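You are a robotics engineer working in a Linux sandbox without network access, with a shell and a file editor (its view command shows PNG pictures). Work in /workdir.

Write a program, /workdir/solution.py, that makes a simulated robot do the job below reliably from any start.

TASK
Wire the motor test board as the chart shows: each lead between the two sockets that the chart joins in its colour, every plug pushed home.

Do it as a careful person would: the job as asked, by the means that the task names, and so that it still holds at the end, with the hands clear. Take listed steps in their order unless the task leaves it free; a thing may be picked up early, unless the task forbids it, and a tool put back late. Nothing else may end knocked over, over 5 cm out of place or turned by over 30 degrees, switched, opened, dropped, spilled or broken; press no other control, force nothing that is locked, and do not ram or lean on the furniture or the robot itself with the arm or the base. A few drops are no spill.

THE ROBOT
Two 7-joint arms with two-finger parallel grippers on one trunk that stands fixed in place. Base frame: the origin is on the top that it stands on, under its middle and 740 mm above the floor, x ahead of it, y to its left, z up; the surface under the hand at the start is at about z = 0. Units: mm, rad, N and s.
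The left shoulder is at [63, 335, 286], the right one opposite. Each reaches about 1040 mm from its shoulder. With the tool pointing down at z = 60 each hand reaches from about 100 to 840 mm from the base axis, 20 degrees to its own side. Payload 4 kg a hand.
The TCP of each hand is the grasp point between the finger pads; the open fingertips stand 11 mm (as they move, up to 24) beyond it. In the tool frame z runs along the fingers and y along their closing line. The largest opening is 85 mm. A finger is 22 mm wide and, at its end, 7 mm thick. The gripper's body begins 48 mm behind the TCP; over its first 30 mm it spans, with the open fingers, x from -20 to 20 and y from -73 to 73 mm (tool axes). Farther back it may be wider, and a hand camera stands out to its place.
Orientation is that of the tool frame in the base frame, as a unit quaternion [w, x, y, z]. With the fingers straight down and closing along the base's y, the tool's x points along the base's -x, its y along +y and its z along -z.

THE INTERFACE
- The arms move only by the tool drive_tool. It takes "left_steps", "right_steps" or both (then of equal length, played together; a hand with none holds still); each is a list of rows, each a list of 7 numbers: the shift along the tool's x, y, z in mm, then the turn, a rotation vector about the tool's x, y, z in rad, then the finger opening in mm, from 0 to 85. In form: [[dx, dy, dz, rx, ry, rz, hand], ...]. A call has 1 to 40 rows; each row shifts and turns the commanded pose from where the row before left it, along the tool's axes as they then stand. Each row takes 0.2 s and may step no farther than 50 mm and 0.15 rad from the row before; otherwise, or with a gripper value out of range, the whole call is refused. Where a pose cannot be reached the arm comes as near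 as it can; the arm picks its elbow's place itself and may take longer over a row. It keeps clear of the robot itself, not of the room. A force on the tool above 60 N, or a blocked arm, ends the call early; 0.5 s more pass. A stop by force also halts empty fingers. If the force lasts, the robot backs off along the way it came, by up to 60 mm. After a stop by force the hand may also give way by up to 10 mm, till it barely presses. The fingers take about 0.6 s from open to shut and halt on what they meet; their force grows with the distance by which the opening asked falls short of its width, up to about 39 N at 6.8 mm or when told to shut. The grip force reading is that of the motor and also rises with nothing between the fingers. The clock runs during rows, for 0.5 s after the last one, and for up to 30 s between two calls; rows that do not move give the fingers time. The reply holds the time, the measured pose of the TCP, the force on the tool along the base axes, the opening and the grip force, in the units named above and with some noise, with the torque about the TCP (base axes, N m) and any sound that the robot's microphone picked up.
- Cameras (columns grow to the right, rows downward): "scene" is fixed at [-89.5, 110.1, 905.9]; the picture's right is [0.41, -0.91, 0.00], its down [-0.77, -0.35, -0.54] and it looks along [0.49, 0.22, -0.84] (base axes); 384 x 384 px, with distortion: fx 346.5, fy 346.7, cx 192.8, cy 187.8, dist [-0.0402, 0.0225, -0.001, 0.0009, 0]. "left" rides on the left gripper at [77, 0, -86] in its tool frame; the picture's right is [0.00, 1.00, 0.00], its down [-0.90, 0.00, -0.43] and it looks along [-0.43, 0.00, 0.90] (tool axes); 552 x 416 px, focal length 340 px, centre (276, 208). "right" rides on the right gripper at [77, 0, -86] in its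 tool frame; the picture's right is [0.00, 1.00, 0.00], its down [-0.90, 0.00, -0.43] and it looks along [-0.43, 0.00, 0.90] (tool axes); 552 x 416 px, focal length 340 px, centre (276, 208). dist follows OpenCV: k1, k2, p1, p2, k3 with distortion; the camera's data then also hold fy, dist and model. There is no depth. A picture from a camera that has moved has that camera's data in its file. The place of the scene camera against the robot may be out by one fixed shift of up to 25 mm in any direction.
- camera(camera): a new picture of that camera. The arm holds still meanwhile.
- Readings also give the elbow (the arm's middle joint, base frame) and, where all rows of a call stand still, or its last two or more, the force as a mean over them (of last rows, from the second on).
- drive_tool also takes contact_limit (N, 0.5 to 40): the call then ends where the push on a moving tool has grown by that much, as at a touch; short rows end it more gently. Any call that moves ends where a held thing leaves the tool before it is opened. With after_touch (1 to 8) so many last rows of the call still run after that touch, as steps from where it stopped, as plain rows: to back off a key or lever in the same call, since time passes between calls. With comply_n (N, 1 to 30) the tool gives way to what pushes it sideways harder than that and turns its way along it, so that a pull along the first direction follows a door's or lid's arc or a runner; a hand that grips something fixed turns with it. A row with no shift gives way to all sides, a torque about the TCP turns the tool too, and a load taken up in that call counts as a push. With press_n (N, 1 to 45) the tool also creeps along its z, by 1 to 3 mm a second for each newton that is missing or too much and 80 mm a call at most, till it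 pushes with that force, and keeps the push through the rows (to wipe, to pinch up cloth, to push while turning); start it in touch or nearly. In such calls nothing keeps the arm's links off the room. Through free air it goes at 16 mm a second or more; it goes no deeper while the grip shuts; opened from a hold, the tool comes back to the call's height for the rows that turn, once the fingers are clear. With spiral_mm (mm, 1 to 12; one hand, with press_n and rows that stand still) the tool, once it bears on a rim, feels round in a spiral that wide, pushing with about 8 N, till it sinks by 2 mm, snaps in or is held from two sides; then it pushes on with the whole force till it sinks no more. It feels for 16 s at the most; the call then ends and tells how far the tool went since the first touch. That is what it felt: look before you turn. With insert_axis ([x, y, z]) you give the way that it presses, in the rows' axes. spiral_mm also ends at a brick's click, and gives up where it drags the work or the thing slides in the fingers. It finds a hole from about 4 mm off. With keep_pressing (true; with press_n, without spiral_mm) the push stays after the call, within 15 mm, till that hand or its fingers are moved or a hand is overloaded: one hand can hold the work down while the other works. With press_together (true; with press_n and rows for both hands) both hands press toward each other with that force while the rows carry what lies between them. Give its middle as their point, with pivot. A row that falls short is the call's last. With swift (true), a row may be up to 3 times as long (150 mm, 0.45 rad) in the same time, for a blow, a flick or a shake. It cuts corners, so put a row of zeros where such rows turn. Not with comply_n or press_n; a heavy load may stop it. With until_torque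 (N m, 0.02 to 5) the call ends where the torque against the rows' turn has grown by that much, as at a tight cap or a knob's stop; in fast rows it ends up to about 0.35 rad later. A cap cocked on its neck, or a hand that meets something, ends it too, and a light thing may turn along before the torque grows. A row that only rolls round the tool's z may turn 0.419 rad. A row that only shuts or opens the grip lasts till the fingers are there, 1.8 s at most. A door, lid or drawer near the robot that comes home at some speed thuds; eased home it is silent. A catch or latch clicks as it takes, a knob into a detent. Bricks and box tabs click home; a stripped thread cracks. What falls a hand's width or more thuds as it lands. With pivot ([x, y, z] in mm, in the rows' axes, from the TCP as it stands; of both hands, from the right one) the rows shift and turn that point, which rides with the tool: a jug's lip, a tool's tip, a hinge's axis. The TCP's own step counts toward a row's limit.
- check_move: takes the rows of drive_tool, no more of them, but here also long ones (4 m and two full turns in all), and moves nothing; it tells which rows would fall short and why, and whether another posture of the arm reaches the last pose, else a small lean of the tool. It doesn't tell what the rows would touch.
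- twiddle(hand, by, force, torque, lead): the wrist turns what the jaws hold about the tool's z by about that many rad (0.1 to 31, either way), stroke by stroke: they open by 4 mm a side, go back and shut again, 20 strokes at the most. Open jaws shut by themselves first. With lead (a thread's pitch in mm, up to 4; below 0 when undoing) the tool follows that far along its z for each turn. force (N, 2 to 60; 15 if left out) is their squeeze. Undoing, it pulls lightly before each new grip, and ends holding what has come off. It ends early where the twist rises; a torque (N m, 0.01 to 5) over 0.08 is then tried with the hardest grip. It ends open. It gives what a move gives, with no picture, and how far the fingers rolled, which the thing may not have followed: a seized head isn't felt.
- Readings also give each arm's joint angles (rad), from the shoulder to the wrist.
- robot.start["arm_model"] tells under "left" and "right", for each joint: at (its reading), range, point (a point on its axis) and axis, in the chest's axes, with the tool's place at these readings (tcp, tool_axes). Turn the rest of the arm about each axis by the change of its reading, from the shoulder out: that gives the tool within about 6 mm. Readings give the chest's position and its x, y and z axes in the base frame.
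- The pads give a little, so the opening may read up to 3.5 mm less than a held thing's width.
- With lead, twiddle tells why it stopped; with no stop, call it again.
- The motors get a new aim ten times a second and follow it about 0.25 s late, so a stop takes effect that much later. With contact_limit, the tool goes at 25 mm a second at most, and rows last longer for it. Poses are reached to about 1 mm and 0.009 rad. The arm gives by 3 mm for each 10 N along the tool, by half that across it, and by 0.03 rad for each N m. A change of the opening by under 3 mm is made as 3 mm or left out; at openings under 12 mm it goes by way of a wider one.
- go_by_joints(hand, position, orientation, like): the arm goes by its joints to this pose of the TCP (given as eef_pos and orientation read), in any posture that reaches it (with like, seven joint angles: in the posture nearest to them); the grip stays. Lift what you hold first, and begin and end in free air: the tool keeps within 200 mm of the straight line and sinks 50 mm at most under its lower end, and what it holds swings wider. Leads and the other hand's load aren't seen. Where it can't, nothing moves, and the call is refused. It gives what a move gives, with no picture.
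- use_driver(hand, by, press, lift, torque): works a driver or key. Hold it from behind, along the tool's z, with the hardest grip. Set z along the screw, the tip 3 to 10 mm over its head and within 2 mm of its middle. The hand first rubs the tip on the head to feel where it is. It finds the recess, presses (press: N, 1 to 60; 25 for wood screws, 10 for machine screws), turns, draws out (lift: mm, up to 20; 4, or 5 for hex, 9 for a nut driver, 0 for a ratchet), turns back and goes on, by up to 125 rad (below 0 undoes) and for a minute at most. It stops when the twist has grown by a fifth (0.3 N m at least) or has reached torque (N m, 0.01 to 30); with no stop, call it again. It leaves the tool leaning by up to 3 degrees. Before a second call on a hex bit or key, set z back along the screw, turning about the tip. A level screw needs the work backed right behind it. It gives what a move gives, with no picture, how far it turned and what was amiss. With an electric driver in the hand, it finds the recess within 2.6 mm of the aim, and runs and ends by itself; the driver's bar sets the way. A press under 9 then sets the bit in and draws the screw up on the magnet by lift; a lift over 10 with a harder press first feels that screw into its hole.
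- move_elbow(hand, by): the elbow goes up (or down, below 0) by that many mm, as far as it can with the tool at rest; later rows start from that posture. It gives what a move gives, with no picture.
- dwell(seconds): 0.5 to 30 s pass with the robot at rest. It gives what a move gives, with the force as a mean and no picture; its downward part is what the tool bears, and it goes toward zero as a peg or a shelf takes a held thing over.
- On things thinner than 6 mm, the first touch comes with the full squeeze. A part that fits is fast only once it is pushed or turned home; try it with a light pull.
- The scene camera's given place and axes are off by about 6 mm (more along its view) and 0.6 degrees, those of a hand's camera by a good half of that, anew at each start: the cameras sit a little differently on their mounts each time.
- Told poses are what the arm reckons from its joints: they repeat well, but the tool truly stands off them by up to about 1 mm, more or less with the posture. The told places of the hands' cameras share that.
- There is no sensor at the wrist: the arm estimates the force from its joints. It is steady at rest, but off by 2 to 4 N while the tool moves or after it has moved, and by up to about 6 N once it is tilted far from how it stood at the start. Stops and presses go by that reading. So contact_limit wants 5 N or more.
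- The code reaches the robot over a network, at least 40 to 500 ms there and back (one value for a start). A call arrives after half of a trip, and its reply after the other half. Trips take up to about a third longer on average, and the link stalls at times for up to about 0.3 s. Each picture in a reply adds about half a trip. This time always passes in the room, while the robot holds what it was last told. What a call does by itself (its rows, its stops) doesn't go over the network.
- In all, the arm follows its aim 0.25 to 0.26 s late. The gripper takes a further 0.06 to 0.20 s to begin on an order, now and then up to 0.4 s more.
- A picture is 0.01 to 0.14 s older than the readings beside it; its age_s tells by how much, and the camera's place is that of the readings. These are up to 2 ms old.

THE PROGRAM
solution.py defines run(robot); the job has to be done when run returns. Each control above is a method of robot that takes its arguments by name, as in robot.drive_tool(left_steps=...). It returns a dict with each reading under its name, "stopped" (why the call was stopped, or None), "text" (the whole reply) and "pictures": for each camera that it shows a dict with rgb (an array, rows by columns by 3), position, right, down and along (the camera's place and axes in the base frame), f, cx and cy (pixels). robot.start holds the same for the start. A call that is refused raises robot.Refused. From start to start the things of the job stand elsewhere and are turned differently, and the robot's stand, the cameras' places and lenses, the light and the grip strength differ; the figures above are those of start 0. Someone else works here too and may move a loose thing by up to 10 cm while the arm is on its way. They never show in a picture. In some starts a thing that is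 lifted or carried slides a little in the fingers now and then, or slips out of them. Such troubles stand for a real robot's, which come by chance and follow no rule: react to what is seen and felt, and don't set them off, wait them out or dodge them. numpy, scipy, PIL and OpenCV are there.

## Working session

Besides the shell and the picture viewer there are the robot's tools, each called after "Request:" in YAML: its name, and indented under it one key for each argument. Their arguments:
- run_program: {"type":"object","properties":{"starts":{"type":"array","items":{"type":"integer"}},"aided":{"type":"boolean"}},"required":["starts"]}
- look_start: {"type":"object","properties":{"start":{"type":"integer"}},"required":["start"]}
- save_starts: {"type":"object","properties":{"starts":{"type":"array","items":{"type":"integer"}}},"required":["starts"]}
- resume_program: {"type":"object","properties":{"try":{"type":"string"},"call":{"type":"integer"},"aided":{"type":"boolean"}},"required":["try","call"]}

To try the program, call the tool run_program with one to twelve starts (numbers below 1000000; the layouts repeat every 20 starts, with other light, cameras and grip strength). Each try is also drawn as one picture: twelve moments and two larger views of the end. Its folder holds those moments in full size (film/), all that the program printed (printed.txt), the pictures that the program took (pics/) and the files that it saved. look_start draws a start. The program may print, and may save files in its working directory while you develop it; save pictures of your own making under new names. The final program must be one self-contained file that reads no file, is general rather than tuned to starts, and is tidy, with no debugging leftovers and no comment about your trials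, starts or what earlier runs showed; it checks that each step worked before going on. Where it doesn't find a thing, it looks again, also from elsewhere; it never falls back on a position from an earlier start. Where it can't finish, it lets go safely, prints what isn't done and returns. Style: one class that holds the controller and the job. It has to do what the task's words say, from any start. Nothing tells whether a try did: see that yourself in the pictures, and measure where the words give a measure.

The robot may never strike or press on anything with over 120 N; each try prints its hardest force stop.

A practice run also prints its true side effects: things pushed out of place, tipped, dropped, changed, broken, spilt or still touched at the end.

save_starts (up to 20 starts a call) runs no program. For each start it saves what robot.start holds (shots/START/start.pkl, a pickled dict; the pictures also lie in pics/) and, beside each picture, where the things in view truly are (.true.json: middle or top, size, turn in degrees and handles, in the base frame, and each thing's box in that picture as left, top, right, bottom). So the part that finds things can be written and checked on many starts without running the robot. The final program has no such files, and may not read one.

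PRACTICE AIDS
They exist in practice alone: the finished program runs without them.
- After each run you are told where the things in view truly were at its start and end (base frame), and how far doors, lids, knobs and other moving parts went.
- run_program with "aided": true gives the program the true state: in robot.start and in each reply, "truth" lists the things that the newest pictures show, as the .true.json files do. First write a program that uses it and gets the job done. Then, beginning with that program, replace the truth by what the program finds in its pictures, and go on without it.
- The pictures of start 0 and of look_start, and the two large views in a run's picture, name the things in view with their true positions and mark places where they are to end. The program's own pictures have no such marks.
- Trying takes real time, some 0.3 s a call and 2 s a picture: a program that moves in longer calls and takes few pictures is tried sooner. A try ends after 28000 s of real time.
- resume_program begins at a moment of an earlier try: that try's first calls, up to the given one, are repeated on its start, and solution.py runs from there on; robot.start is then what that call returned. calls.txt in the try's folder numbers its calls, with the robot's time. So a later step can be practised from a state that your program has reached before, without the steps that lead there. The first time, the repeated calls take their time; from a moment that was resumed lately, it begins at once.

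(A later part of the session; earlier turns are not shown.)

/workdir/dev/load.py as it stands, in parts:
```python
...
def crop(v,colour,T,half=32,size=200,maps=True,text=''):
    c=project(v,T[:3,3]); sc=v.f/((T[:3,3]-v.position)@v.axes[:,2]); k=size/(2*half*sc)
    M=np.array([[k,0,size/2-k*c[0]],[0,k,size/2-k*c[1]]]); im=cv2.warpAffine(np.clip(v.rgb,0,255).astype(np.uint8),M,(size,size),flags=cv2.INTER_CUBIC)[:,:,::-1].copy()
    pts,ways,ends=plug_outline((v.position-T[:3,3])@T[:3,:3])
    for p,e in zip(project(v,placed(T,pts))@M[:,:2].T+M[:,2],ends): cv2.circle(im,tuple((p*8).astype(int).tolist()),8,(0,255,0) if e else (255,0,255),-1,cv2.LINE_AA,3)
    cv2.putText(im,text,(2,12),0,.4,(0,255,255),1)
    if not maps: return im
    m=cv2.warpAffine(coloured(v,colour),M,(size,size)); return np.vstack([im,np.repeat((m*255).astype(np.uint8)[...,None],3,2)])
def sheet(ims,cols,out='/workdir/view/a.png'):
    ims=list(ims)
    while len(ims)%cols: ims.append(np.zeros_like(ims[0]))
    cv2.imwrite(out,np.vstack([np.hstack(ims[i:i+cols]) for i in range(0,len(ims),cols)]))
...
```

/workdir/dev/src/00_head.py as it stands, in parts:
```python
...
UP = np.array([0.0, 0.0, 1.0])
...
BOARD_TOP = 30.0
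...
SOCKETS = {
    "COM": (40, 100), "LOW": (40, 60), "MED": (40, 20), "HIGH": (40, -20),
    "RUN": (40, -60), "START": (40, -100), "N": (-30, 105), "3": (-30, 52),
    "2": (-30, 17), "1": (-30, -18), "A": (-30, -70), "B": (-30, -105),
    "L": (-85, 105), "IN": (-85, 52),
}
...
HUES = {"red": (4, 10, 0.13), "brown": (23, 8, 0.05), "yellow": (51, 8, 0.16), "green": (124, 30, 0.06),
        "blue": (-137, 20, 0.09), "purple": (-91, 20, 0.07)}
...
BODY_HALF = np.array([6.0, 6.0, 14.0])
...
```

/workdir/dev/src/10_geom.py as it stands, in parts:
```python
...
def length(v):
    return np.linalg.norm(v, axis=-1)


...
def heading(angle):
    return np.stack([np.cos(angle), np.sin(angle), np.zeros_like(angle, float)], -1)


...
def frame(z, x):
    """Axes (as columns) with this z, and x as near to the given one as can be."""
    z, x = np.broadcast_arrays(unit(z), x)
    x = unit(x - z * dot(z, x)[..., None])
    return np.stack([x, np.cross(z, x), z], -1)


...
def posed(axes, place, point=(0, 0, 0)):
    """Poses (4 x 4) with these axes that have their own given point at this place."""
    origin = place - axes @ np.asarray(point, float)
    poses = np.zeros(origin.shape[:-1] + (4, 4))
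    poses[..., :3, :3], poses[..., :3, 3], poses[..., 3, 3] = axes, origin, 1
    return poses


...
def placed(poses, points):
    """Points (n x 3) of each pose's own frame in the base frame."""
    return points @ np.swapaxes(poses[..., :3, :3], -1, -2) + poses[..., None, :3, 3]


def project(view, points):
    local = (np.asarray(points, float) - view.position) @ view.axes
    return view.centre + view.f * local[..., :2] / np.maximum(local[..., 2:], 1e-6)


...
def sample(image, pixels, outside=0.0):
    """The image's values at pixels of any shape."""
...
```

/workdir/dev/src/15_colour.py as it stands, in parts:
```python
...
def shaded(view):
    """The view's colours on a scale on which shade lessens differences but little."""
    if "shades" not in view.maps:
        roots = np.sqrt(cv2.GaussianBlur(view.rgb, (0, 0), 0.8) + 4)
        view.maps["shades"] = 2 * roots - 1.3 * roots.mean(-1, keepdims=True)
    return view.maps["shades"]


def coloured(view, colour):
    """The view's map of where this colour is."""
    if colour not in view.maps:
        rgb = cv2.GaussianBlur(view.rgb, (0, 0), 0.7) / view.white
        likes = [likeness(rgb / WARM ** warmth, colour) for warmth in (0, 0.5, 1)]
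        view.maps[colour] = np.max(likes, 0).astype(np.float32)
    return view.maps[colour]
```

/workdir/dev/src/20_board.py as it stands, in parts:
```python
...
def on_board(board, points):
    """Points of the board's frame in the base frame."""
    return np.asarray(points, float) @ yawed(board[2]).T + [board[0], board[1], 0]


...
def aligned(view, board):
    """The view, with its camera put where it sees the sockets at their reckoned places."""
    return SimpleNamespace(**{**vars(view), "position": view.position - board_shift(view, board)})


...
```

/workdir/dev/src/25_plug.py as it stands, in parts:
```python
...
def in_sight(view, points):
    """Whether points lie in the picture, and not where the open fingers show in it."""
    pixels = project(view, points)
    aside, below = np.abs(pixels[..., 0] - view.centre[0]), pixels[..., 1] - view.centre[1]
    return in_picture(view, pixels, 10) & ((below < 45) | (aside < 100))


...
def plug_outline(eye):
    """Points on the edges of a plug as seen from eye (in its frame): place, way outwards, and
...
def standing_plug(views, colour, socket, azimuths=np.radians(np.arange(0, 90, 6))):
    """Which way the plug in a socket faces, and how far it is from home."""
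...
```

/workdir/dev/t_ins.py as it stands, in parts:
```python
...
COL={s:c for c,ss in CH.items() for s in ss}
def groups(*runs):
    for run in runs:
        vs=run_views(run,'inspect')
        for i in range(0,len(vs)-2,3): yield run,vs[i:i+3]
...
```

```bash
cd /workdir/dev; cat hook.py load.py build.sh sum.py show.py t_ins.py t_ins4.py t_pk.py t_lie.py
```

```text
# ---- dev hook (not part of the final program)
import pickle, time, traceback, sys
np.set_printoptions(precision=1, suppress=True, linewidth=170)
LEADS, TROUBLES, RESUME = @LEADS@, @TROUBLES@, @RESUME@
LOG = open('log.txt', 'w')
def log(*a): print(*a, file=LOG, flush=True)
def stack(n, skip=2):
    f = sys._getframe(skip); who = []
    while f and len(who) < n:
        if f.f_code.co_name not in ('drive', 'follow', 'move', 'call', '<genexpr>', 'advance', 'wire', 'work', 'run', 'wrapped'): who.append(f.f_code.co_name)
        f = f.f_back
    return who
class Spy:
    def __init__(s, robot): s.r = robot; s.start = robot.start; s.Refused = robot.Refused; s.n = RESUME or 0; s.t0 = time.time(); s.states = {}
    def __getattr__(s, name):
        def call(**kw):
            s.n += 1
            who = stack(2)
            try: rep = getattr(s.r, name)(**kw)
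            except s.Refused as e:
                print('REFUSED', name, str(e)[:100]); log(f'{s.n} REFUSED {name} {e}'); raise
            if name == 'camera': return rep
            opts = ' '.join(f"{k[0] if k.endswith('steps') else k}={len(v) if k.endswith('steps') else v}" for k, v in kw.items() if k not in ('like', 'orientation', 'position', 'insert_axis'))
            line = f"{s.n} t={rep.get('t'):.0f} {name if name != 'drive_tool' else ''} {'<'.join(who)} {opts}"
            for h in HANDS:
                if h + '_steps' in kw or kw.get('hand') == h:
                    line += f" | {np.array(rep[h+'_eef_pos'])} F{np.array(rep[h+'_force'])} w{rep[h+'_gripper_width']}"
            if rep.get('stopped'): line += ' STOP ' + str(rep['stopped'])[:100]
            extra = [l for l in rep.get('text', '').split('\n') if not l.startswith(('left_', 'right_', 't:', 'chest', 'truth', 'stopped', 'right joints allow', 'left joints allow')) and l.strip()]
            if extra: line += ' TXT ' + ' / '.join(extra)[:260]
            log(line)
            return rep
        return call
_fit = fit_plug
def fit_plug(views, colour, plug, leeway, expected=None):
    r = _fit(views, colour, plug, leeway, expected)
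    who = stack(1)[0]
    if who not in ('lying_plugs', 'standing_plug', 'hanging_plug'):
        JOB.note(who, r[0], r[1])
    return r
_hang = hanging_plug
def hanging_plug(views, colour, centre):
    r = _hang(views, colour, centre)
    if r is None: log('   no hanging plug')
    else: JOB.note(f'hang {r[:3,3]-centre}', r, 0)
    return r
_height = standing_plug
def standing_plug(views, colour, socket, *az):
    r = _height(views, colour, socket, *az)
    if az: JOB.note(f'proud {r[1]:.1f}', posed(frame(-UP, heading(r[0])), socket + UP * (14 + r[1])), 0, colour)
    return r
_shift = board_shift
def board_shift(view, board):
    r = _shift(view, board); log('   board shift', r); return r
class Done(Exception): pass
class Dev(Wiring):
    k = 0; leads = 0; troubles = 0
    def note(s, what, P, support, colour=None):
        line = f"   {what} sup{support:.2f} at {P[:3,3]} pin {P[:3,2]*57.3}"
        ts = [t for t in s.now.get('truth') or [] if t['name'] == (colour or s.colour) + ' plug']
        if ts:
            c = P[:3, 3] + 3 * P[:3, 2]; t = min(ts, key=lambda t: length(c - t['centre']))
            line += f" ERR {c - t['centre']} tilt {np.degrees(np.arccos(-P[2,2])):.0f}/{t.get('tilt')}"
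        elif what.startswith('proud'): line += ' ERR [0] tilt -'
        log(line)
    def check_hold(s, hand, view):
        super().check_hold(hand, view); h = s.held[hand]
        log(f"   hold {hand} {h[:3,3]} slant {np.degrees(slant_of(h)):.1f} ok={insertable(h)}")
    def inspect(s):
        super().inspect(); log('   inspect', ' '.join(f'{k}:{v[1]:.1f}' for k, v in s.standing.items()), len(s.cables))
    def clear_shift(s, *a):
        r = super().clear_shift(*a)
        if stack(1)[0] == 'plug_first': log('   column', r)
        return r
    def picture(s, hand):
        v = super().picture(hand); s.k += 1
        d = dict(vars(v)); d['maps'] = {}; d['rgb'] = v.rgb.astype(np.uint8)
        d.update(board=s.board, pose={h: s.pose(h) for h in HANDS}, truth=s.now.get('truth'), t=s.now['t'], call=s.robot.n, width=s.now[hand + '_gripper_width'], colour=s.colour, held=dict(s.held), plugged=set(s.plugged), plan=s.plan, cables=s.cables)
        who = [w for w in stack(3) if w != 'look'][0]
        v.name = f'v{s.robot.n:04d}_{who}_{hand[0]}'
        pickle.dump(d, open(v.name + '.pkl', 'wb')); log(f'{s.robot.n} pic {v.name}')
        return v
    def advance(s):
        s.robot.states[s.robot.n] = pickle.dumps({k: v for k, v in vars(s).items() if k not in ('robot', 'now', 'overview')})
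        s.robot.states['now', s.robot.n] = {k: v for k, v in s.now.items() if k != 'pictures'}
        pickle.dump(s.robot.states, open('states.pkl', 'wb'))
        log(f'== {s.robot.n} advance {s.colour} held={list(s.held)} plugged={sorted(s.plugged)}')
        try: super().advance()
        except Trouble as e:
            log('!! TROUBLE', e); s.troubles += 1
            if s.troubles > TROUBLES: print(s.robot.n, e); raise Done
            raise
    def wire(s, colour):
        super().wire(colour); s.leads += 1
        if s.leads >= LEADS: raise Done
    def find_board(s):
        if not RESUME: super().find_board(); log('board', s.board * [1, 1, 57.3], s.camera_error, s.white)
    def read_chart(s):
        if not RESUME: super().read_chart()
def run(robot):
    global JOB
    spy = Spy(robot)
    if RESUME:
        import base64
        job = Dev.__new__(Dev); job.robot = spy; job.now = robot.start; job.overview = []
        vars(job).update(pickle.loads(base64.b64decode(@STATE@))); job.leads = job.troubles = 0; job.sounds = []
    else: job = Dev(spy)
    JOB = job
    try:
        if RESUME: job.wire(job.colour)
        job.work()
    except Done: pass
    except Exception: print(traceback.format_exc()[-600:])
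    print('end t', job.now['t'], 'wall', round(time.time() - spy.t0), 'calls', spy.n, 'plugged', len(job.plugged))
    pickle.dump({k: v for k, v in vars(job).items() if k not in ('robot', 'now', 'overview')}, open('state.pkl', 'wb'))
import glob,pickle,time,os,sys
for _f in sorted(glob.glob('/workdir/dev/src/*.py')): pass
exec(compile(''.join(open(f).read() for f in sorted(glob.glob('/workdir/dev/src/*.py'))),'/workdir/solution.py','exec'))
np.set_printoptions(precision=2,suppress=True,linewidth=170)
def V(f):
    d=pickle.load(open(f,'rb')); d['rgb']=d['rgb'].astype(np.float32); d['name']=f; d['maps']={}; return SimpleNamespace(**d)
class Fake:
    """ideal robot for dry runs"""
    class Refused(Exception): pass
    def __init__(s,n):
        s.start=pickle.load(open(f'/workdir/shots/{n}/start.pkl','rb')); s.start['text']=''; s.now=dict(s.start); s.rows=0
        s.job=None
    def set(s,h,T):
        x,y,z,w=Rotation.from_matrix(T[:3,:3]).as_quat(); a=posture(s.job.shoulder[h],T)
        s.now={**s.now,h+'_eef_pos':T[:3,3],h+'_orientation':[w,x,y,z],h+'_joint angles':a.joints*JOINT_SIGNS[h],h+'_elbow':a.elbow}
    def drive_tool(s,**kw):
        for h in HANDS:
            if h+'_steps' in kw:
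                T=s.job.pose(h); W=[]
                for r in kw[h+'_steps']:
                    assert np.linalg.norm(r[:3])<=50 and np.linalg.norm(r[3:6])<=.15
                    T=T@posed(turned(r[3:6]),np.array(r[:3])); W.append(T)
                s.set(h,T); W=np.array(W); s.rows+=len(W); a=posture(s.job.shoulder[h],W)
                s.worst=min(getattr(s,'worst',9),a.ease.min()); s.gap=min(getattr(s,'gap',999),s.job.room(h,W,40).min())
        return s.now
    def camera(s,camera): return s.now
    def dwell(s,seconds): return s.now
BOARDS={0:(450,260,-45),1:(380,192,-45),2:(344,153,-45),3:(281,-50,0),4:(333,-100,0),5:(334,3,0),14:(450,335,-45),16:(283,-94,0),19:(485,299,-45)}
import json
def truth(n):
    out={}
    for f in glob.glob(f'/workdir/shots/{n%20}/pics/*.true.json'):
        for t in json.load(open(f))['things']:
            if t['name'].endswith('plug'): out[(t['name'].split()[0],*t['centre'])]=t
    return [(k[0],np.array(k[1:]),t) for k,t in out.items()]
def load_run(d):
    st=pickle.load(open(d+'/state.pkl','rb')); vs=[V(f) for f in sorted(glob.glob(d+'/v*.pkl'))]
    return st,vs,int(d.rstrip('/').split('start')[-1])
def survey():
    for d in sorted(glob.glob('/workdir/runs/009_start*')+glob.glob('/workdir/runs/010_start*')):
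        st,vs,n=load_run(d); b=st['board']
        W={h:board_white([v for v in vs if 'cal' in v.name and v.hand==h][-4:],b) for h in HANDS}
        vs=[corrected(v,st['camera_error'][v.hand]) for v in vs]
        for v in vs: v.white=W[v.hand]
        yield n,b,vs
def crop(v,colour,T,half=32,size=200,maps=True,text=''):
    c=project(v,T[:3,3]); sc=v.f/((T[:3,3]-v.position)@v.axes[:,2]); k=size/(2*half*sc)
    M=np.array([[k,0,size/2-k*c[0]],[0,k,size/2-k*c[1]]]); im=cv2.warpAffine(np.clip(v.rgb,0,255).astype(np.uint8),M,(size,size),flags=cv2.INTER_CUBIC)[:,:,::-1].copy()
    pts,ways,ends=plug_outline((v.position-T[:3,3])@T[:3,:3])
    for p,e in zip(project(v,placed(T,pts))@M[:,:2].T+M[:,2],ends): cv2.circle(im,tuple((p*8).astype(int).tolist()),8,(0,255,0) if e else (255,0,255),-1,cv2.LINE_AA,3)
    cv2.putText(im,text,(2,12),0,.4,(0,255,255),1)
    if not maps: return im
    m=cv2.warpAffine(coloured(v,colour),M,(size,size)); return np.vstack([im,np.repeat((m*255).astype(np.uint8)[...,None],3,2)])
def sheet(ims,cols,out='/workdir/view/a.png'):
    ims=list(ims)
    while len(ims)%cols: ims.append(np.zeros_like(ims[0]))
    cv2.imwrite(out,np.vstack([np.hstack(ims[i:i+cols]) for i in range(0,len(ims),cols)]))
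def old(f,x=np.load('/workdir/runs/005_start3/x.npy')):
    r=pickle.load(open(f,'rb')); h,p=list(r['pictures'].items())[0]; v=corrected(view_of(p,h),x[:6] if h=='right' else x[7:13]); v.white=np.array([1.03,1,.93]); v.truth=r.get('truth'); return v
def run_views(run,*kinds):
    return [V(f) for f in sorted(glob.glob(f'/workdir/runs/{run}/v*.pkl')) if not kinds or any(f'_{k}_' in f for k in kinds)]
def true_plug(v,near,colour=None):
    ts=[t for t in v.truth or [] if t['name']==(colour or v.colour)+' plug']
    if not ts: return None
    t=min(ts,key=lambda t:length(near-t['centre'])); return t if length(near-t['centre'])<70 else None
def restore(run,call,cls=None):
    S=pickle.load(open(f'/workdir/runs/{run}/states.pkl','rb')); r=Fake(int(run.split('start')[1])%20); j=(cls or Wiring)(r); r.job=j
    vars(j).update(pickle.loads(S[call])); j.now=r.now=S['now',call]; return j
#!/bin/sh
# build.sh [dev LEADS TROUBLES [RUNDIR CALL]]: solution.py from src/, with the dev hook if asked
cd /workdir/dev; cat src/*.py > ../solution.py
[ "$1" = dev ] && python - "$@" >> ../solution.py <<'P'
import sys,pickle,base64
a=sys.argv[2:]+[None]*4
st=repr(base64.b64encode(pickle.load(open('/workdir/runs/'+a[2]+'/states.pkl','rb'))[int(a[3])])) if a[2] else 'None'
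print(open('hook.py').read().replace('@LEADS@',a[0] or '99').replace('@TROUBLES@',a[1] or '99').replace('@RESUME@',a[3] or 'None').replace('@STATE@',st))
P
python -m py_compile ../solution.py && wc -l ../solution.py
import subprocess,sys,re
# sum.py RUN...: one line per lead
for run in sys.argv[1:]:
    t=subprocess.run(['python','brief.py',run],capture_output=True,text=True).stdout; print('##',run); last=None; o=''
    for l in t.split('\n'):
        m=re.match(r'== (\d+) (\w+) \[(.*?)\](.*)',l)
        if not m: continue
        if m[2]!=last: o+=f'\n{m[1]} {m[2]}'; last=m[2]
        r=m[4]; k=[]
        for w in re.findall(r'!! TROUBLE.*|SPIRAL|P\d\d|~\w+|p-?[\d.]+|\d+STOP|\d+SHORT|nohang|ok=False|[A-Z0-9]+:-?[\d.]+|[htc]\(\d+',r):
            if w[:2] in('h(','t(','c('):
                if w[0]!='h' and int(w[2:])>3: k.append(w+')')
            elif ':' in w and not w.startswith('!!'):
                if float(w.split(':')[1])>0.4: k.append(w)
            elif w not in('P26','~snap'): k.append(w.replace('!! TROUBLE',f'!{m[1]}')[:48].replace('SPIRAL','S'))
        if ':' in r and '!!' not in r: k.append(f"n{len(re.findall(r'[A-Z0-9]+:',r))}")
        o+=' '+(' '.join(k) or '.')
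    print(o.strip())
# show.py RUN cols scale patterns...
from load import *
d='/workdir/runs/'+sys.argv[1]; cols=int(sys.argv[2]); sc=float(sys.argv[3]); ims=[]
for p in sys.argv[4:]:
    for f in sorted(glob.glob(f'{d}/v{int(p):04d}*.pkl' if p.isdigit() else f'{d}/v*{p}*.pkl')):
        v=V(f); im=cv2.resize(np.clip(v.rgb,0,255).astype(np.uint8)[:,:,::-1],None,fx=sc,fy=sc,interpolation=cv2.INTER_AREA)
        cv2.putText(im,os.path.basename(f)[1:-4],(2,12),0,.45,(0,255,255),1); ims.append(im)
sheet(ims,cols)
from load import *
CH=dict(blue=['COM','N'],white=['LOW','1'],yellow=['MED','2'],red=['HIGH','3'],purple=['RUN','B'],green=['START','A'],brown=['L','IN'])
COL={s:c for c,ss in CH.items() for s in ss}
def groups(*runs):
    for run in runs:
        vs=run_views(run,'inspect')
        for i in range(0,len(vs)-2,3): yield run,vs[i:i+3]
if __name__=='__main__':
  ims=[]
  for run,vs in groups(*sys.argv[1:]):
    if len(vs[0].plugged)<6: continue
    for s in ('HIGH','3','2','B'):
        p=on_board(vs[0].board,[*SOCKETS[s],BOARD_TOP]); T,h=standing_plug(vs,COL[s],p)
        for v in vs:
            H=T.copy(); H[:3,3]=p+UP*14
            im=crop(v,COL[s],H,half=30,size=130,maps=False,text=f'{s} {h:.1f}'); ims.append(im)
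    print(run,[ (board_shift(v,v.board)) for v in vs])
  sheet(ims,12)
from t_ins import *
ims=[]
for a in sys.argv[1:]:
    run,k,s=a.split(':'); vs=[aligned(v,v.board) for v in list(groups(run))[int(k)][1]]
    p=on_board(vs[0].board,[*SOCKETS[s],BOARD_TOP]); az,h=standing_plug(vs,COL[s],p)
    for v in vs: ims.append(crop(v,COL[s],posed(frame(-UP,heading(az)),p+UP*(14+h)),half=32,size=170,text=f'{s} {h:.1f} {standing_plug([v],COL[s],p)[1]} {occupied([v],COL[s],p):.2f}'))
sheet(ims,9)
from load import *
run,colour,first=sys.argv[1],sys.argv[2],int(sys.argv[3])
vs=[v for v in run_views(run,'survey') if v.call>=first][:4]; b=vs[0].board
r=Fake(int(run.split('start')[1])%20); j=Wiring(r); r.job=j; j.board=b; j.colour=colour; j.plugged=vs[0].plugged
for p in lying_plugs(vs,colour,b,(-330,-480),(330,480)):
    print(to_board(b,p.pose[:3,3]),f'{p.score:.2f} {p.support:.2f}', [round(float(strangers(v,colour,p.pose)),2) for v in vs if in_sight(v,p.pose[:3,3])], [j.best_pick([p],vs,[h])[0] for h in HANDS])
    for h in HANDS:
        for lean in (0,-18,15):
            P=posed(frame(p.pose[:3,2]*[1,1,0],UP),p.pose[:3,3])@np.linalg.inv(holding(np.pi/2+np.radians(lean),np.array([0,0,23.])))
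            print('  ',h,lean,'ease',posture(j.shoulder[h],above(P)).ease,'room',j.room(h,P,22,0).round(),j.room(h,above(P)[1:],85).round())
from load import *
def sets():
    for n,b,vs in survey(): yield n,b,[v for v in vs if 'top' in v.name],[chart_pairs(v,b) for v in vs if 'chart' in v.name][0]
    for n in (1,3):
        vs=run_views(f'014_start{n}','survey')[:4]; yield n,vs[0].board,vs,chart_pairs(run_views(f'014_start{n}','read_chart')[0],vs[0].board)
for n,b,tv,pr in sets():
    o=[]; r=Fake(n%20); j=Wiring(r); r.job=j; j.board=b; t0=time.time()
    for c in COLOURS:
        j.colour=c; ps=lying_plugs(tv,c,b,(-380,-520),(330,520))
        o.append(c[:2]+' '+' '.join(f"{p.merit*10:.0f}/{j.best_pick([p],tv,HANDS)[0]:.0f}" for p in ps))
    print(n,pr is not None,f'{time.time()-t0:.0f}s',' | '.join(o))
```

```bash
cd /workdir/dev; export OMP_NUM_THREADS=1; python sum.py 015_start3 015_start16 015_start7 015_start15; ls ../runs | tail -20; cat brief.py ed.py
```

```text
## 015_start3
25 red . . . . p0.2 S p0.0 n2
118 yellow . . . . . . p0.0 192SHORT S p-0.5 n4
211 purple . . . . p0.0 p0.5 n6
286 white . . . . S p1.0 S p0.5 n8
362 green . . . . p-0.2 p0.0 n10
440 blue . . . c(5) p-0.2 p-0.2 N:2.5 n12 P44 p0.5 n12
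529 brown . . . . S p-1.0 p-1.0 LOW:2.8 n13
603 purple !603 the plug in socket RUN cannot be reached !603 the plug in socket RUN cannot be reached !603 the plug in socket RUN cannot be reached !603 the plug in socket RUN cannot be reached !603 the plug in socket RUN cannot be reached !603 the plug in socket RUN cannot be reached
## 015_start16
26 red . . . . p3.8 P35 p-0.5 S p0.0 n2
119 yellow . . . . . . S p0.2 p-0.5 n4
214 purple . . . . S p0.2 S p3.2 P35 p0.0 n6
300 white . . . . p0.5 S p0.5 2:0.8 LOW:0.5 n8
377 green . . . . p0.5 S p0.2 n10
456 blue . . . . p0.0 p0.0 N:3.2 n12 P44 p-0.2 n12
549 brown . . . . S p-1.0 p-0.8 N:3.5 n14
625 blue ~pop p0.0 N:3.8 n14 P44 p0.0 N:3.5 n14 !663 the fingers missed the plug in socket N COM:1.0 N:3.5 n14 !674 the fingers missed the plug in socket N COM:0.5 N:0.8 LOW:0.5 n14
## 015_start7
26 red . . . . S p-0.2 p0.0 n2
111 yellow . . . . p0.0 p0.0 n4
188 purple . . . . S p0.0 p-0.2 n6
263 white !263 no free way for the left hand !265 no free way for the left hand !275 no free way for the left hand !285 no free way for the left hand !295 no free way for the left hand !305 no free way for the left hand
## 015_start15
25 red . . . . S p0.0 S p-0.5 n2
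121 yellow 126SHORT . . c(10) S p0.0 S p1.2 n4
217 purple 219SHORT 220SHORT . . . p0.0 S p0.0 n6
305 white !305 the white plug is not where it was seen !320 the white plug is not where it was seen !332 the fingers missed the white plug !352 the white plug is not where it was seen !365 the white plug is not where it was seen !380 the fingers missed the white plug
010_start12
010_start15
010_start16
010_start19
010_start2
010_start25
010_start33
010_start7
011_start3
012_start3
013_start0
013_start3
014_start1
014_start15
014_start16
014_start3
015_start15
015_start16
015_start3
015_start7
import sys,re
# brief.py RUN [from to]: one short line per event of note
L=open(f'/workdir/runs/{sys.argv[1]}/log.txt').read().split('\n'); a,b=(int(x) for x in sys.argv[2:4]) if len(sys.argv)>2 else (0,1e9)
n=0; out=''
for l in L:
    m=re.match(r'(?:== )?(\d+)',l)
    if m: n=int(m.group(1))
    if not a<=n<=b: continue
    if l.startswith('=='): out+='\n'+re.sub(r" plugged.*|advance |held=|'",'',l)
    elif l.startswith('!!'): out+=' '+l
    elif 'BACKSTOP' in l: out+=' B'+l.split()[1][0]
    elif l.startswith('   inspect'): out+=l[10:]
    elif 'no hanging' in l: out+=' nohang'
    elif 'ERR' in l:
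        w=l.split()[0]; e=[float(x) for x in re.search(r'ERR \[(.*?)\]',l).group(1).split()]; t=re.search(r'tilt (\S+)',l).group(1)
        out+=f" {w[0]}{l.split()[1] if w=='proud' else ''}({sum(x*x for x in e)**.5:.0f},{t})"
    elif l.startswith('   hold'): out+=' H'+re.sub(r'\s+',' ',l.split(' ',5)[5]).replace('slant ','').replace(' ok=True','')
    elif ' t=' in l:
        if 'spiral' in l: out+=' SPIRAL'
        elif 'contact_limit' in l and 'STOP' in l: out+=' touch'
        elif 'STOP' in l: out+=f' {n}STOP'
        if 'press_n' in l and 'spiral' not in l: out+=' P'+re.search(r'press_n=(\d+)',l).group(1)
        if 'heard' in l: out+=' ~'+re.search(r'heard: (\w+)',l).group(1)
        if 'go_by_joints' in l: out+=f' {n}JOINTS'
        if 'out of reach' in l: out+=f' {n}SHORT'
print(out)
def sub(f,a,b):
    f='/workdir/dev/'+f; s=open(f).read(); assert s.count(a)>=1,(f,a); open(f,'w').write(s.replace(a,b,1))
def swap(f,start,end,new):
    "replace from the line that begins with start up to the one that begins with end (None: end of file)"
    f='/workdir/dev/'+f; s=open(f).read(); a=s.index(start); b=s.index(end,a+1) if end else len(s); open(f,'w').write(s[:a]+new+s[b:])
```

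```bash
cd /workdir/dev; export OMP_NUM_THREADS=1; python show.py 015_start3 3 1 '_inspect_' >/dev/null; python - <<'E'
from t_ins import *
g=list(groups('015_start3'))[-1][1]
sheet([np.clip(v.rgb,0,255).astype(np.uint8)[:,:,::-1] for v in g]+[np.clip(v.rgb,0,255).astype(np.uint8)[:,:,::-1] for v in list(groups('015_start16'))[6][1]],3)
E
```

```text
(no output)
```

View /workdir/view/a.png

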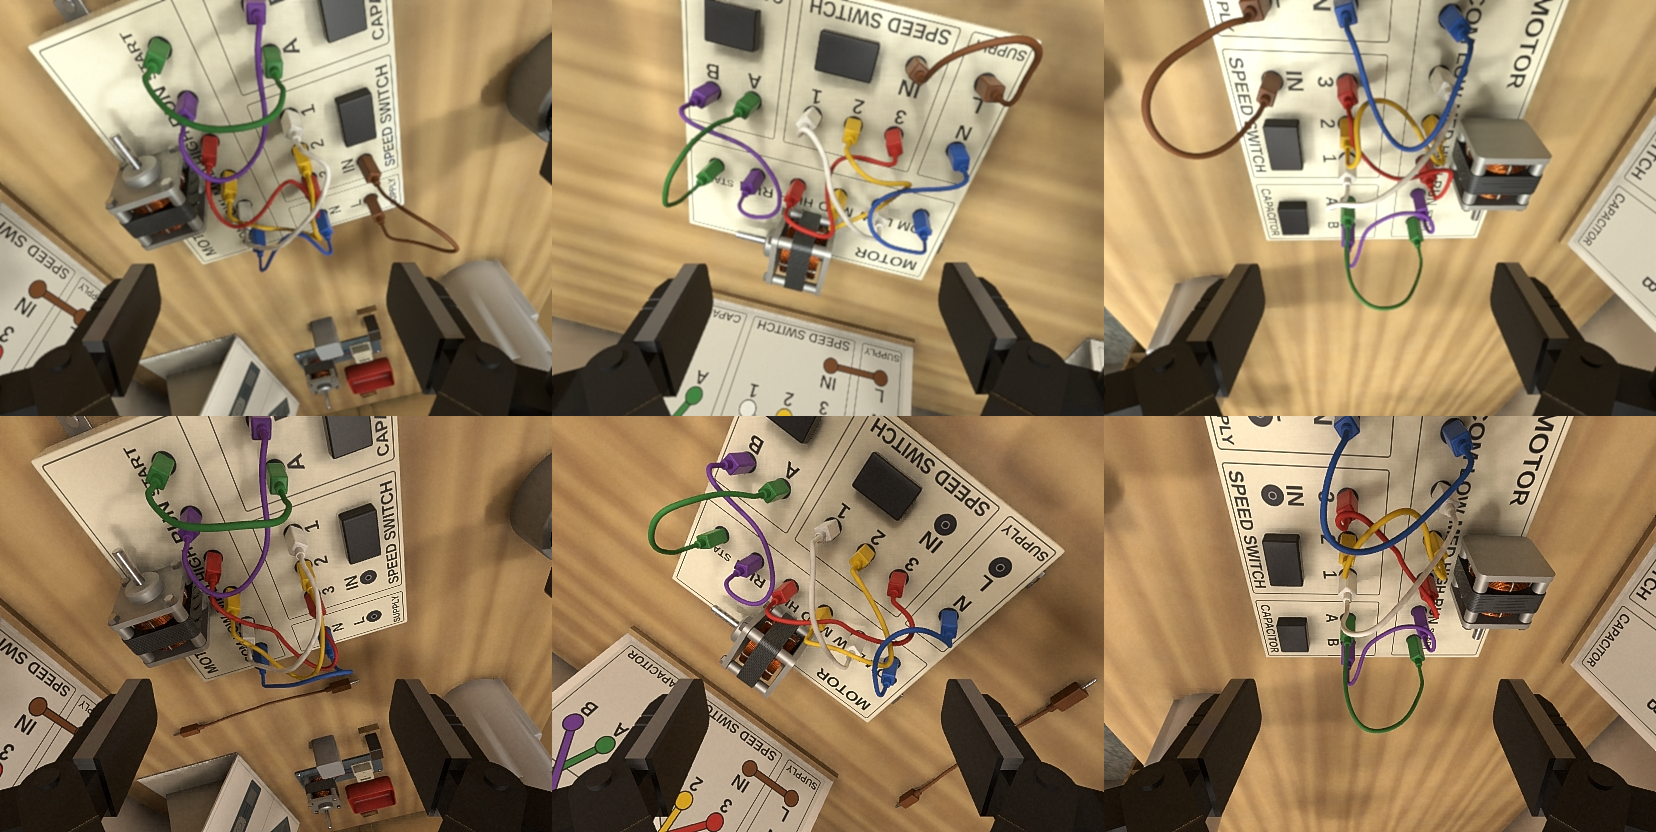

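```bash
cd /workdir/dev; export OMP_NUM_THREADS=1; cat > t_ins5.py <<'E'
from t_ins import *
def sp(views, colour, socket, mode, azimuths=np.radians(np.arange(0, 90, 6))):
    heights, options = np.arange(-1, 16, 0.25), []
    views=[v for v in views if in_sight(v, socket + np.outer([0,45],UP)).all()]
    if not views: return 0,-9
    for azimuth in azimuths:
        plugs = posed(frame(-UP, heading(azimuth)), socket + np.outer(BODY_HALF[2] + heights, UP))
        scores = 0
        for view in views:
            points, ways, ends = plug_outline((view.position - plugs[0, :3, 3]) @ plugs[0, :3, :3])
            seen = points[:, 2] <= BODY_HALF[2]
            inner, outer = (project(view, placed(plugs, (points + side * ways)[seen])) for side in (-0.8, 0.8))
            steps = length(sample(shaded(view), inner) - sample(shaded(view), outer))
            own, beyond = (sample(coloured(view, colour), pixels) for pixels in (inner, outer))
            if colour=='white' and mode==1: weights=0.3*own*beyond
            elif colour=='white' and mode==2: weights=own*(0.15+beyond)
            elif colour=='white' and mode==3: weights=own*np.ones_like(beyond)
            else: weights = np.where(ends[seen], np.maximum(own - beyond, 0) + 0.1, 0.3 * own)
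            scores += np.mean(weights * steps / (steps + (0.7 if colour=='white' and mode else 1.5)), 1)
        options.append((scores.max(), azimuth, heights[scores.argmax()]))
    return max(options)[1:]
if __name__=='__main__':
  for run,vs in groups('015_start3','015_start16'):
    vs=[aligned(v,v.board) for v in vs]; b=vs[0].board
    o=[]
    for s in SOCKETS:
        if s not in vs[0].plugged: continue
        p=on_board(b,[*SOCKETS[s],BOARD_TOP])
        if COL[s]=='white': o.append(f'{s}:'+'/'.join(f'{sp(vs,"white",p,m)[1]:.1f}' for m in range(4))+' ['+' '.join('/'.join(f'{sp([v],"white",p,m)[1]:.0f}' for m in range(4)) for v in vs)+']')
        else:
            h=sp(vs,COL[s],p,0)[1]
            if abs(h)>.4: o.append(f'{s}:{h}')
    print(run,vs[0].call,' '.join(o))
E
python t_ins5.py
```

```text
015_start3 112 HIGH:-1.0 3:-1.0
015_start3 207 MED:-0.75 HIGH:-1.0 3:-1.0 2:-1.0
015_start3 282 HIGH:-0.5 RUN:-0.5 3:-1.0 2:-1.0 B:-1.0
015_start3 358 LOW:-0.5/0.5/0.5/0.5 [-0/0/0/2 14/0/0/-0 -1/1/2/2] MED:-0.5 RUN:-0.75 3:-1.0 2:-1.0 1:0.2/1.2/1.2/1.2 [9/2/2/2 1/1/1/1 12/0/0/0] B:-0.5
015_start3 435 LOW:0.2/0.5/0.5/0.8 [0/1/1/1 13/0/0/0 -0/1/1/1] MED:-0.75 RUN:-0.5 START:-0.75 3:-1.0 2:-1.0 1:0.0/0.2/0.2/0.0 [0/4/3/1 0/1/1/1 13/1/1/4] A:-0.75 B:-1.0
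015_start3 510 COM:-1.0 LOW:-1.0/0.2/0.2/0.5 [2/1/1/2 2/-1/-1/-1 -1/1/0/-1] MED:-0.5 HIGH:-1.0 RUN:-1.0 START:-0.75 2:-1.0 1:-0.2/2.0/2.0/2.0 [-1/2/2/1 0/1/1/1 2/2/2/4] A:-0.75 B:-1.0
015_start3 525 COM:-1.0 LOW:-0.8/1.0/1.0/1.0 [1/1/1/1 -0/3/3/-1 -1/1/1/0] MED:-0.75 HIGH:-0.5 RUN:-1.0 START:-1.0 3:-0.5 2:-1.0 1:-0.8/1.0/1.0/0.0 [8/0/0/0 -0/0/0/0 2/4/4/-0] A:-0.75 B:-0.75
015_start3 599 COM:-1.0 LOW:2.8/0.2/0.2/-0.2 [-0/1/1/-0 6/-1/-1/15 -0/1/0/-1] MED:-1.0 HIGH:-1.0 RUN:-1.0 START:-1.0 N:-0.75 3:-1.0 2:-1.0 1:-0.8/0.2/0.2/0.2 [7/0/-0/-0 1/2/2/2 2/2/2/-1] A:-1.0 B:-1.0 L:-0.5 IN:-1.0
015_start16 115 HIGH:-0.75 3:-1.0
015_start16 210 MED:-0.75 HIGH:-1.0 3:-1.0 2:-0.5
015_start16 296 MED:-0.75 HIGH:-1.0 RUN:-1.0 3:-0.75 B:-1.0
015_start16 373 LOW:0.5/0.0/0.0/-0.2 [12/15/15/13 3/8/9/10 1/1/1/1] MED:-0.5 HIGH:-0.75 RUN:-0.75 3:-1.0 2:0.75 1:-1.0/1.2/1.2/0.2 [-1/2/2/0 -1/0/0/-1 2/-1/-1/-1] B:-0.5
015_start16 452 LOW:-0.2/3.8/3.8/3.0 [9/13/13/14 8/4/4/4 0/2/2/2] MED:-0.75 HIGH:-0.75 RUN:-1.0 3:-0.75 2:-0.5 1:-0.8/1.2/0.8/-0.2 [-0/2/2/1 -1/0/0/-0 2/-0/-0/1] B:-0.75
015_start16 531 COM:-1.0 LOW:-0.5/1.2/3.8/3.8 [-0/15/15/14 6/4/4/4 0/0/0/1] MED:-0.75 HIGH:-0.5 RUN:-0.5 N:-1.0 3:-1.0 1:-0.8/0.2/0.2/-0.2 [-0/0/0/-0 -1/2/2/-0 2/0/0/-1] B:-0.5
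015_start16 545 COM:-0.5 LOW:0.0/3.5/3.5/3.2 [10/1/1/14 7/4/4/4 1/2/2/2] MED:-0.75 HIGH:-1.0 RUN:-0.75 N:-1.0 3:-1.0 2:-0.5 1:-1.0/0.5/0.5/-0.2 [-1/2/0/0 -1/1/0/-1 2/2/2/2] B:-0.5
015_start16 621 COM:-1.0 LOW:-0.2/1.2/1.2/-0.2 [-0/16/1/-1 8/4/4/4 -1/1/0/0] MED:-0.5 HIGH:-1.0 RUN:-0.75 START:-0.5 N:3.5 3:-1.0 1:-1.0/0.2/0.2/0.0 [-1/2/2/-0 -1/0/-0/-0 -1/-1/-1/-1] B:-0.75 L:-0.75 IN:-0.75
015_start16 644 COM:-1.0 LOW:-0.2/2.2/2.2/2.2 [13/16/16/14 7/2/2/2 -0/2/2/2] MED:-0.5 HIGH:-0.75 RUN:-0.5 START:-0.5 N:4.5 3:-0.75 1:-1.0/1.2/1.2/1.0 [-0/1/1/0 -1/2/2/-0 -1/1/1/-1] A:-0.5 L:-0.5 IN:-0.5
015_start16 659 COM:-1.0 LOW:-0.5/2.2/2.2/2.2 [8/16/16/14 7/3/3/4 1/3/3/1] MED:-0.75 HIGH:-0.75 RUN:-0.5 START:-0.75 3:-1.0 1:-1.0/1.2/1.0/0.0 [-1/1/1/-0 -1/1/0/0 2/0/0/2] B:-0.5 L:-0.5 IN:-0.5
015_start16 670 COM:1.0 LOW:0.2/1.8/1.8/1.8 [-0/14/14/2 6/12/5/3 5/4/4/3] MED:-0.75 HIGH:-1.0 RUN:-0.75 START:-0.5 N:2.5 3:-1.0 1:-1.0/0.5/0.0/-0.2 [-1/-0/-0/-0 -1/0/0/-0 -1/0/0/0] B:-0.5 L:-1.0 IN:-0.5
015_start16 682 COM:0.5 LOW:0.5/14.2/14.2/0.8 [11/15/15/12 4/8/8/2 7/4/4/4] MED:-1.0 HIGH:-0.75 RUN:-0.75 START:-0.5 N:0.75 3:-1.0 1:-0.8/0.2/0.2/-0.2 [-1/0/0/-0 -1/-0/-0/-1 2/2/2/2] B:-0.5 L:-0.75 IN:-0.75
```

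```bash
cd /workdir/dev; export OMP_NUM_THREADS=1; python t_ins4.py 015_start16:7:N 015_start16:8:N 015_start16:10:N 015_start16:4:LOW 015_start16:11:LOW 015_start3:7:LOW
```

```text
(no output)
```

View /workdir/view/a.png

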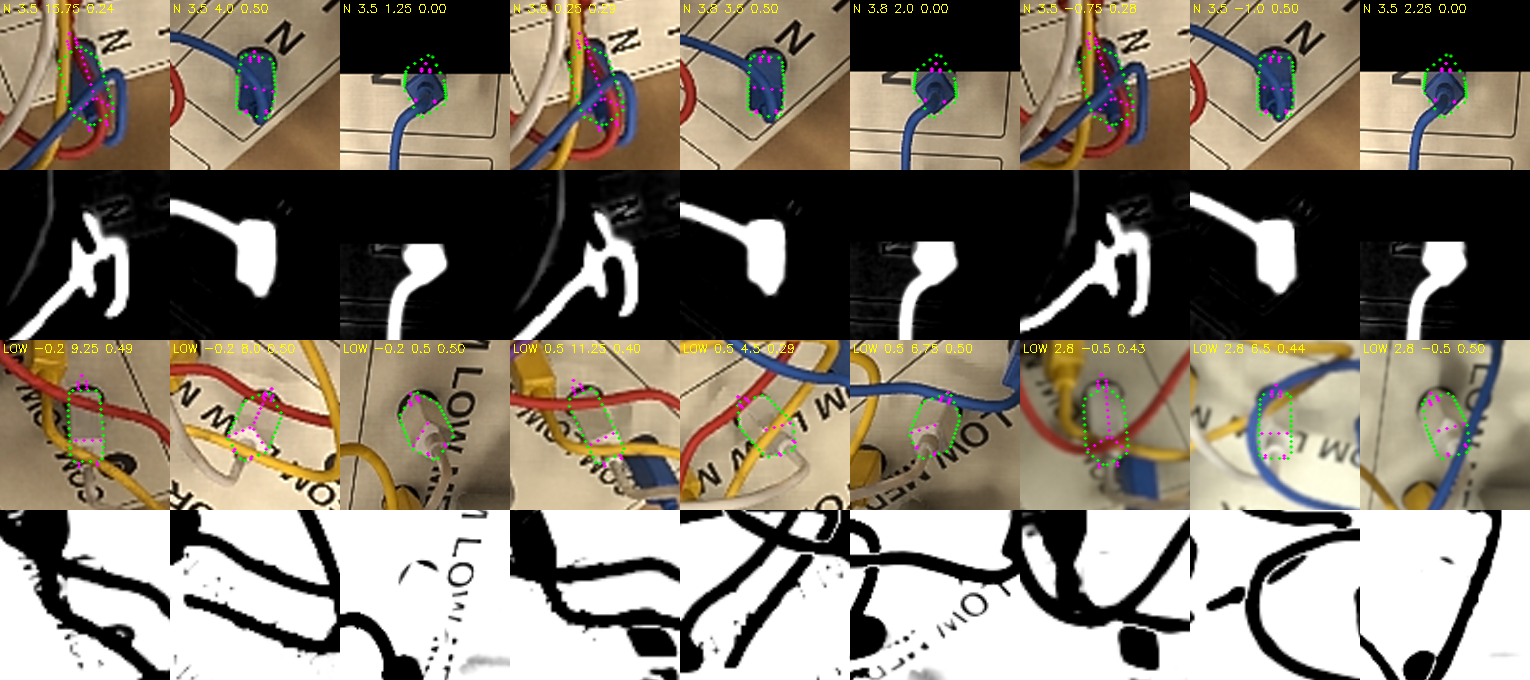

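```bash
cd /workdir/dev; export OMP_NUM_THREADS=1; python - <<'E'
from t_ins import *
ims=[]
G=list(groups('015_start16'))
for k in (5,6,7,8,11):
    v=G[k][1][1]; v=aligned(v,v.board); p=on_board(v.board,[*SOCKETS['N'],BOARD_TOP]); az,h=standing_plug([v],'blue',p)
    v.rgb=255*(v.rgb/255)**0.6
    ims.append(crop(v,'blue',posed(frame(-UP,heading(az)),p+UP*14),half=24,size=300,maps=False,text=f'{v.call} {h}'))
    print(v.call,[t for t in v.truth if t['name']=='blue plug'])
sheet(ims,5)
E
```

```text
533 [{'name': 'blue plug', 'centre': [252.0, 55.0, 41.0], 'size': [12.0, 12.0, 50.0], 'yaw': -49.0, 'tilt': 0, 'foot_top_z': [16.0, 66.0]}, {'name': 'blue plug', 'centre': [322.0, 50.0, 41.0], 'size': [12.0, 12.0, 50.0], 'yaw': 121.0, 'tilt': 0, 'foot_top_z': [16.0, 66.0]}]
547 [{'name': 'blue plug', 'centre': [252.0, 55.0, 41.0], 'size': [12.0, 12.0, 50.0], 'yaw': -54.0, 'tilt': 0, 'foot_top_z': [16.0, 66.0]}, {'name': 'blue plug', 'centre': [322.0, 50.0, 41.0], 'size': [12.0, 12.0, 50.0], 'yaw': 121.0, 'tilt': 0, 'foot_top_z': [16.0, 66.0]}]
623 [{'name': 'blue plug', 'centre': [252.0, 55.0, 41.0], 'size': [12.0, 12.0, 50.0], 'yaw': -54.0, 'tilt': 1, 'foot_top_z': [16.0, 66.0]}, {'name': 'blue plug', 'centre': [322.0, 50.0, 41.0], 'size': [12.0, 12.0, 50.0], 'yaw': 121.0, 'tilt': 0, 'foot_top_z': [16.0, 66.0]}]
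646 [{'name': 'blue plug', 'centre': [252.0, 55.0, 41.0], 'size': [12.0, 12.0, 50.0], 'yaw': -50.0, 'tilt': 0, 'foot_top_z': [16.0, 66.0]}, {'name': 'blue plug', 'centre': [322.0, 50.0, 41.0], 'size': [12.0, 12.0, 50.0], 'yaw': 121.0, 'tilt': 0, 'foot_top_z': [16.0, 66.0]}]
684 [{'name': 'blue plug', 'centre': [252.0, 55.0, 41.0], 'size': [12.0, 12.0, 50.0], 'yaw': -76.0, 'tilt': 1, 'foot_top_z': [16.0, 67.0]}, {'name': 'blue plug', 'centre': [322.0, 50.0, 41.0], 'size': [12.0, 12.0, 50.0], 'yaw': 121.0, 'tilt': 0, 'foot_top_z': [16.0, 66.0]}]
```

View /workdir/view/a.png

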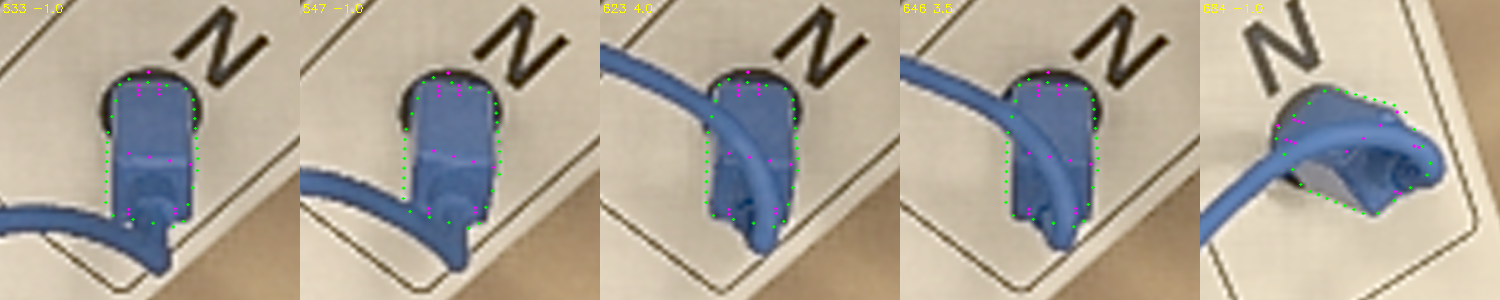

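```bash
cd /workdir/dev; export OMP_NUM_THREADS=1; cat > t_ins5.py <<'E'
from t_ins import *
def sp(views, colour, socket, mode, azimuths=np.radians(np.arange(0, 90, 6))):
    heights = np.arange(-1, 16, 0.25)
    views=[v for v in views if in_sight(v, socket + np.outer([0,32],UP)).all()]
    if not views: return 0,-9
    options=[]
    for azimuth in azimuths:
        plugs = posed(frame(-UP, heading(azimuth)), socket + np.outer(BODY_HALF[2] + heights, UP))
        fits = rises = 0
        for view in views:
            points, ways, ends = plug_outline((view.position - plugs[0, :3, 3]) @ plugs[0, :3, :3])
            seen = points[:, 2] <= BODY_HALF[2]
            points,ways,ends=points[seen],ways[seen],ends[seen]
            inner, outer, far = (project(view, placed(plugs, points + side * ways)) for side in (-0.8, 0.8, mode[0]))
            steps = length(sample(shaded(view), inner) - sample(shaded(view), outer))
            own, beyond = (sample(coloured(view, colour), pixels) for pixels in (inner, far))
            if colour=='white' and mode[1]:
                others=np.max([sample(coloured(view,c),p) for c in HUES if c!='brown' for p in (inner,outer)],0)
                weights=own*(1-others)*np.where(ends,mode[2],1)
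            else: weights = np.where(ends, np.maximum(own - beyond, 0) + 0.1, 0.3 * own)
            scores = weights * steps / (steps + mode[3])
            fits += scores.mean(1)
            rises += scores @ np.abs(ways[:,2])/len(ways)
        total=mode[4]*fits+rises
        options.append((total.max()+fits[total.argmax()]*mode[5], azimuth, heights[total.argmax()]))
    return max(options)[1:]
def cases():
  for run,vs in groups('015_start3','015_start16','015_start7','015_start15'):
    vs=[aligned(v,v.board) for v in vs]; b=vs[0].board
    for s in SOCKETS:
        if s in vs[0].plugged: yield run,vs,s,on_board(b,[*SOCKETS[s],BOARD_TOP])
if __name__=='__main__':
  C=list(cases())
  for mode in eval(sys.argv[1]):
    R={True:[],False:[]}; S={True:[],False:[]}
    for run,vs,s,p in C:
        if len(sys.argv)>2 and COL[s]!='white': continue
        az,h=sp(vs,COL[s],p,mode); R[COL[s]=='white'].append(h)
        S[COL[s]=='white']+=[sp([v],COL[s],p,mode,[az])[1] for v in vs]
    print(mode,*(f'| {"W" if w else "C"} n{len(R[w])} med{np.median(R[w]):.2f} max{np.max(R[w])} >1.1:{np.sum(np.array(R[w])>1.1)} >2:{np.sum(np.array(R[w])>2)} single>2:{np.mean(np.array(S[w])>2):.2f}' for w in R if R[w]))
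E
time python t_ins5.py "[(0.8,0,1,1.5,99,0),(0.8,0,1,1.5,0.1,1),(1.8,0,1,1.5,0.1,1),(1.8,1,1,1.5,0.1,1),(1.8,1,.5,1.5,0,1),(1.8,1,1,3,0.1,1)]"
```

```text
(0.8, 0, 1, 1.5, 99, 0) | W n28 med-0.50 max2.75 >1.1:1 >2:1 single>2:0.11 | C n188 med-0.75 max4.5 >1.1:3 >2:3 single>2:0.02
(0.8, 0, 1, 1.5, 0.1, 1) | W n28 med-0.50 max5.5 >1.1:3 >2:3 single>2:0.19 | C n188 med-0.75 max4.5 >1.1:5 >2:5 single>2:0.03
(1.8, 0, 1, 1.5, 0.1, 1) | W n28 med1.00 max7.25 >1.1:13 >2:5 single>2:0.33 | C n188 med-0.50 max1.25 >1.1:2 >2:0 single>2:0.02
(1.8, 1, 1, 1.5, 0.1, 1) | W n28 med0.00 max14.5 >1.1:2 >2:1 single>2:0.15 | C n188 med-0.50 max1.25 >1.1:2 >2:0 single>2:0.02
(1.8, 1, 0.5, 1.5, 0, 1) | W n28 med-0.25 max14.75 >1.1:3 >2:3 single>2:0.13 | C n188 med-0.50 max1.25 >1.1:2 >2:0 single>2:0.03
(1.8, 1, 1, 3, 0.1, 1) | W n28 med0.00 max14.25 >1.1:1 >2:1 single>2:0.12 | C n188 med-0.50 max1.25 >1.1:1 >2:0 single>2:0.02
real	1m23.077s
user	1m19.350s
sys	0m2.125s
```

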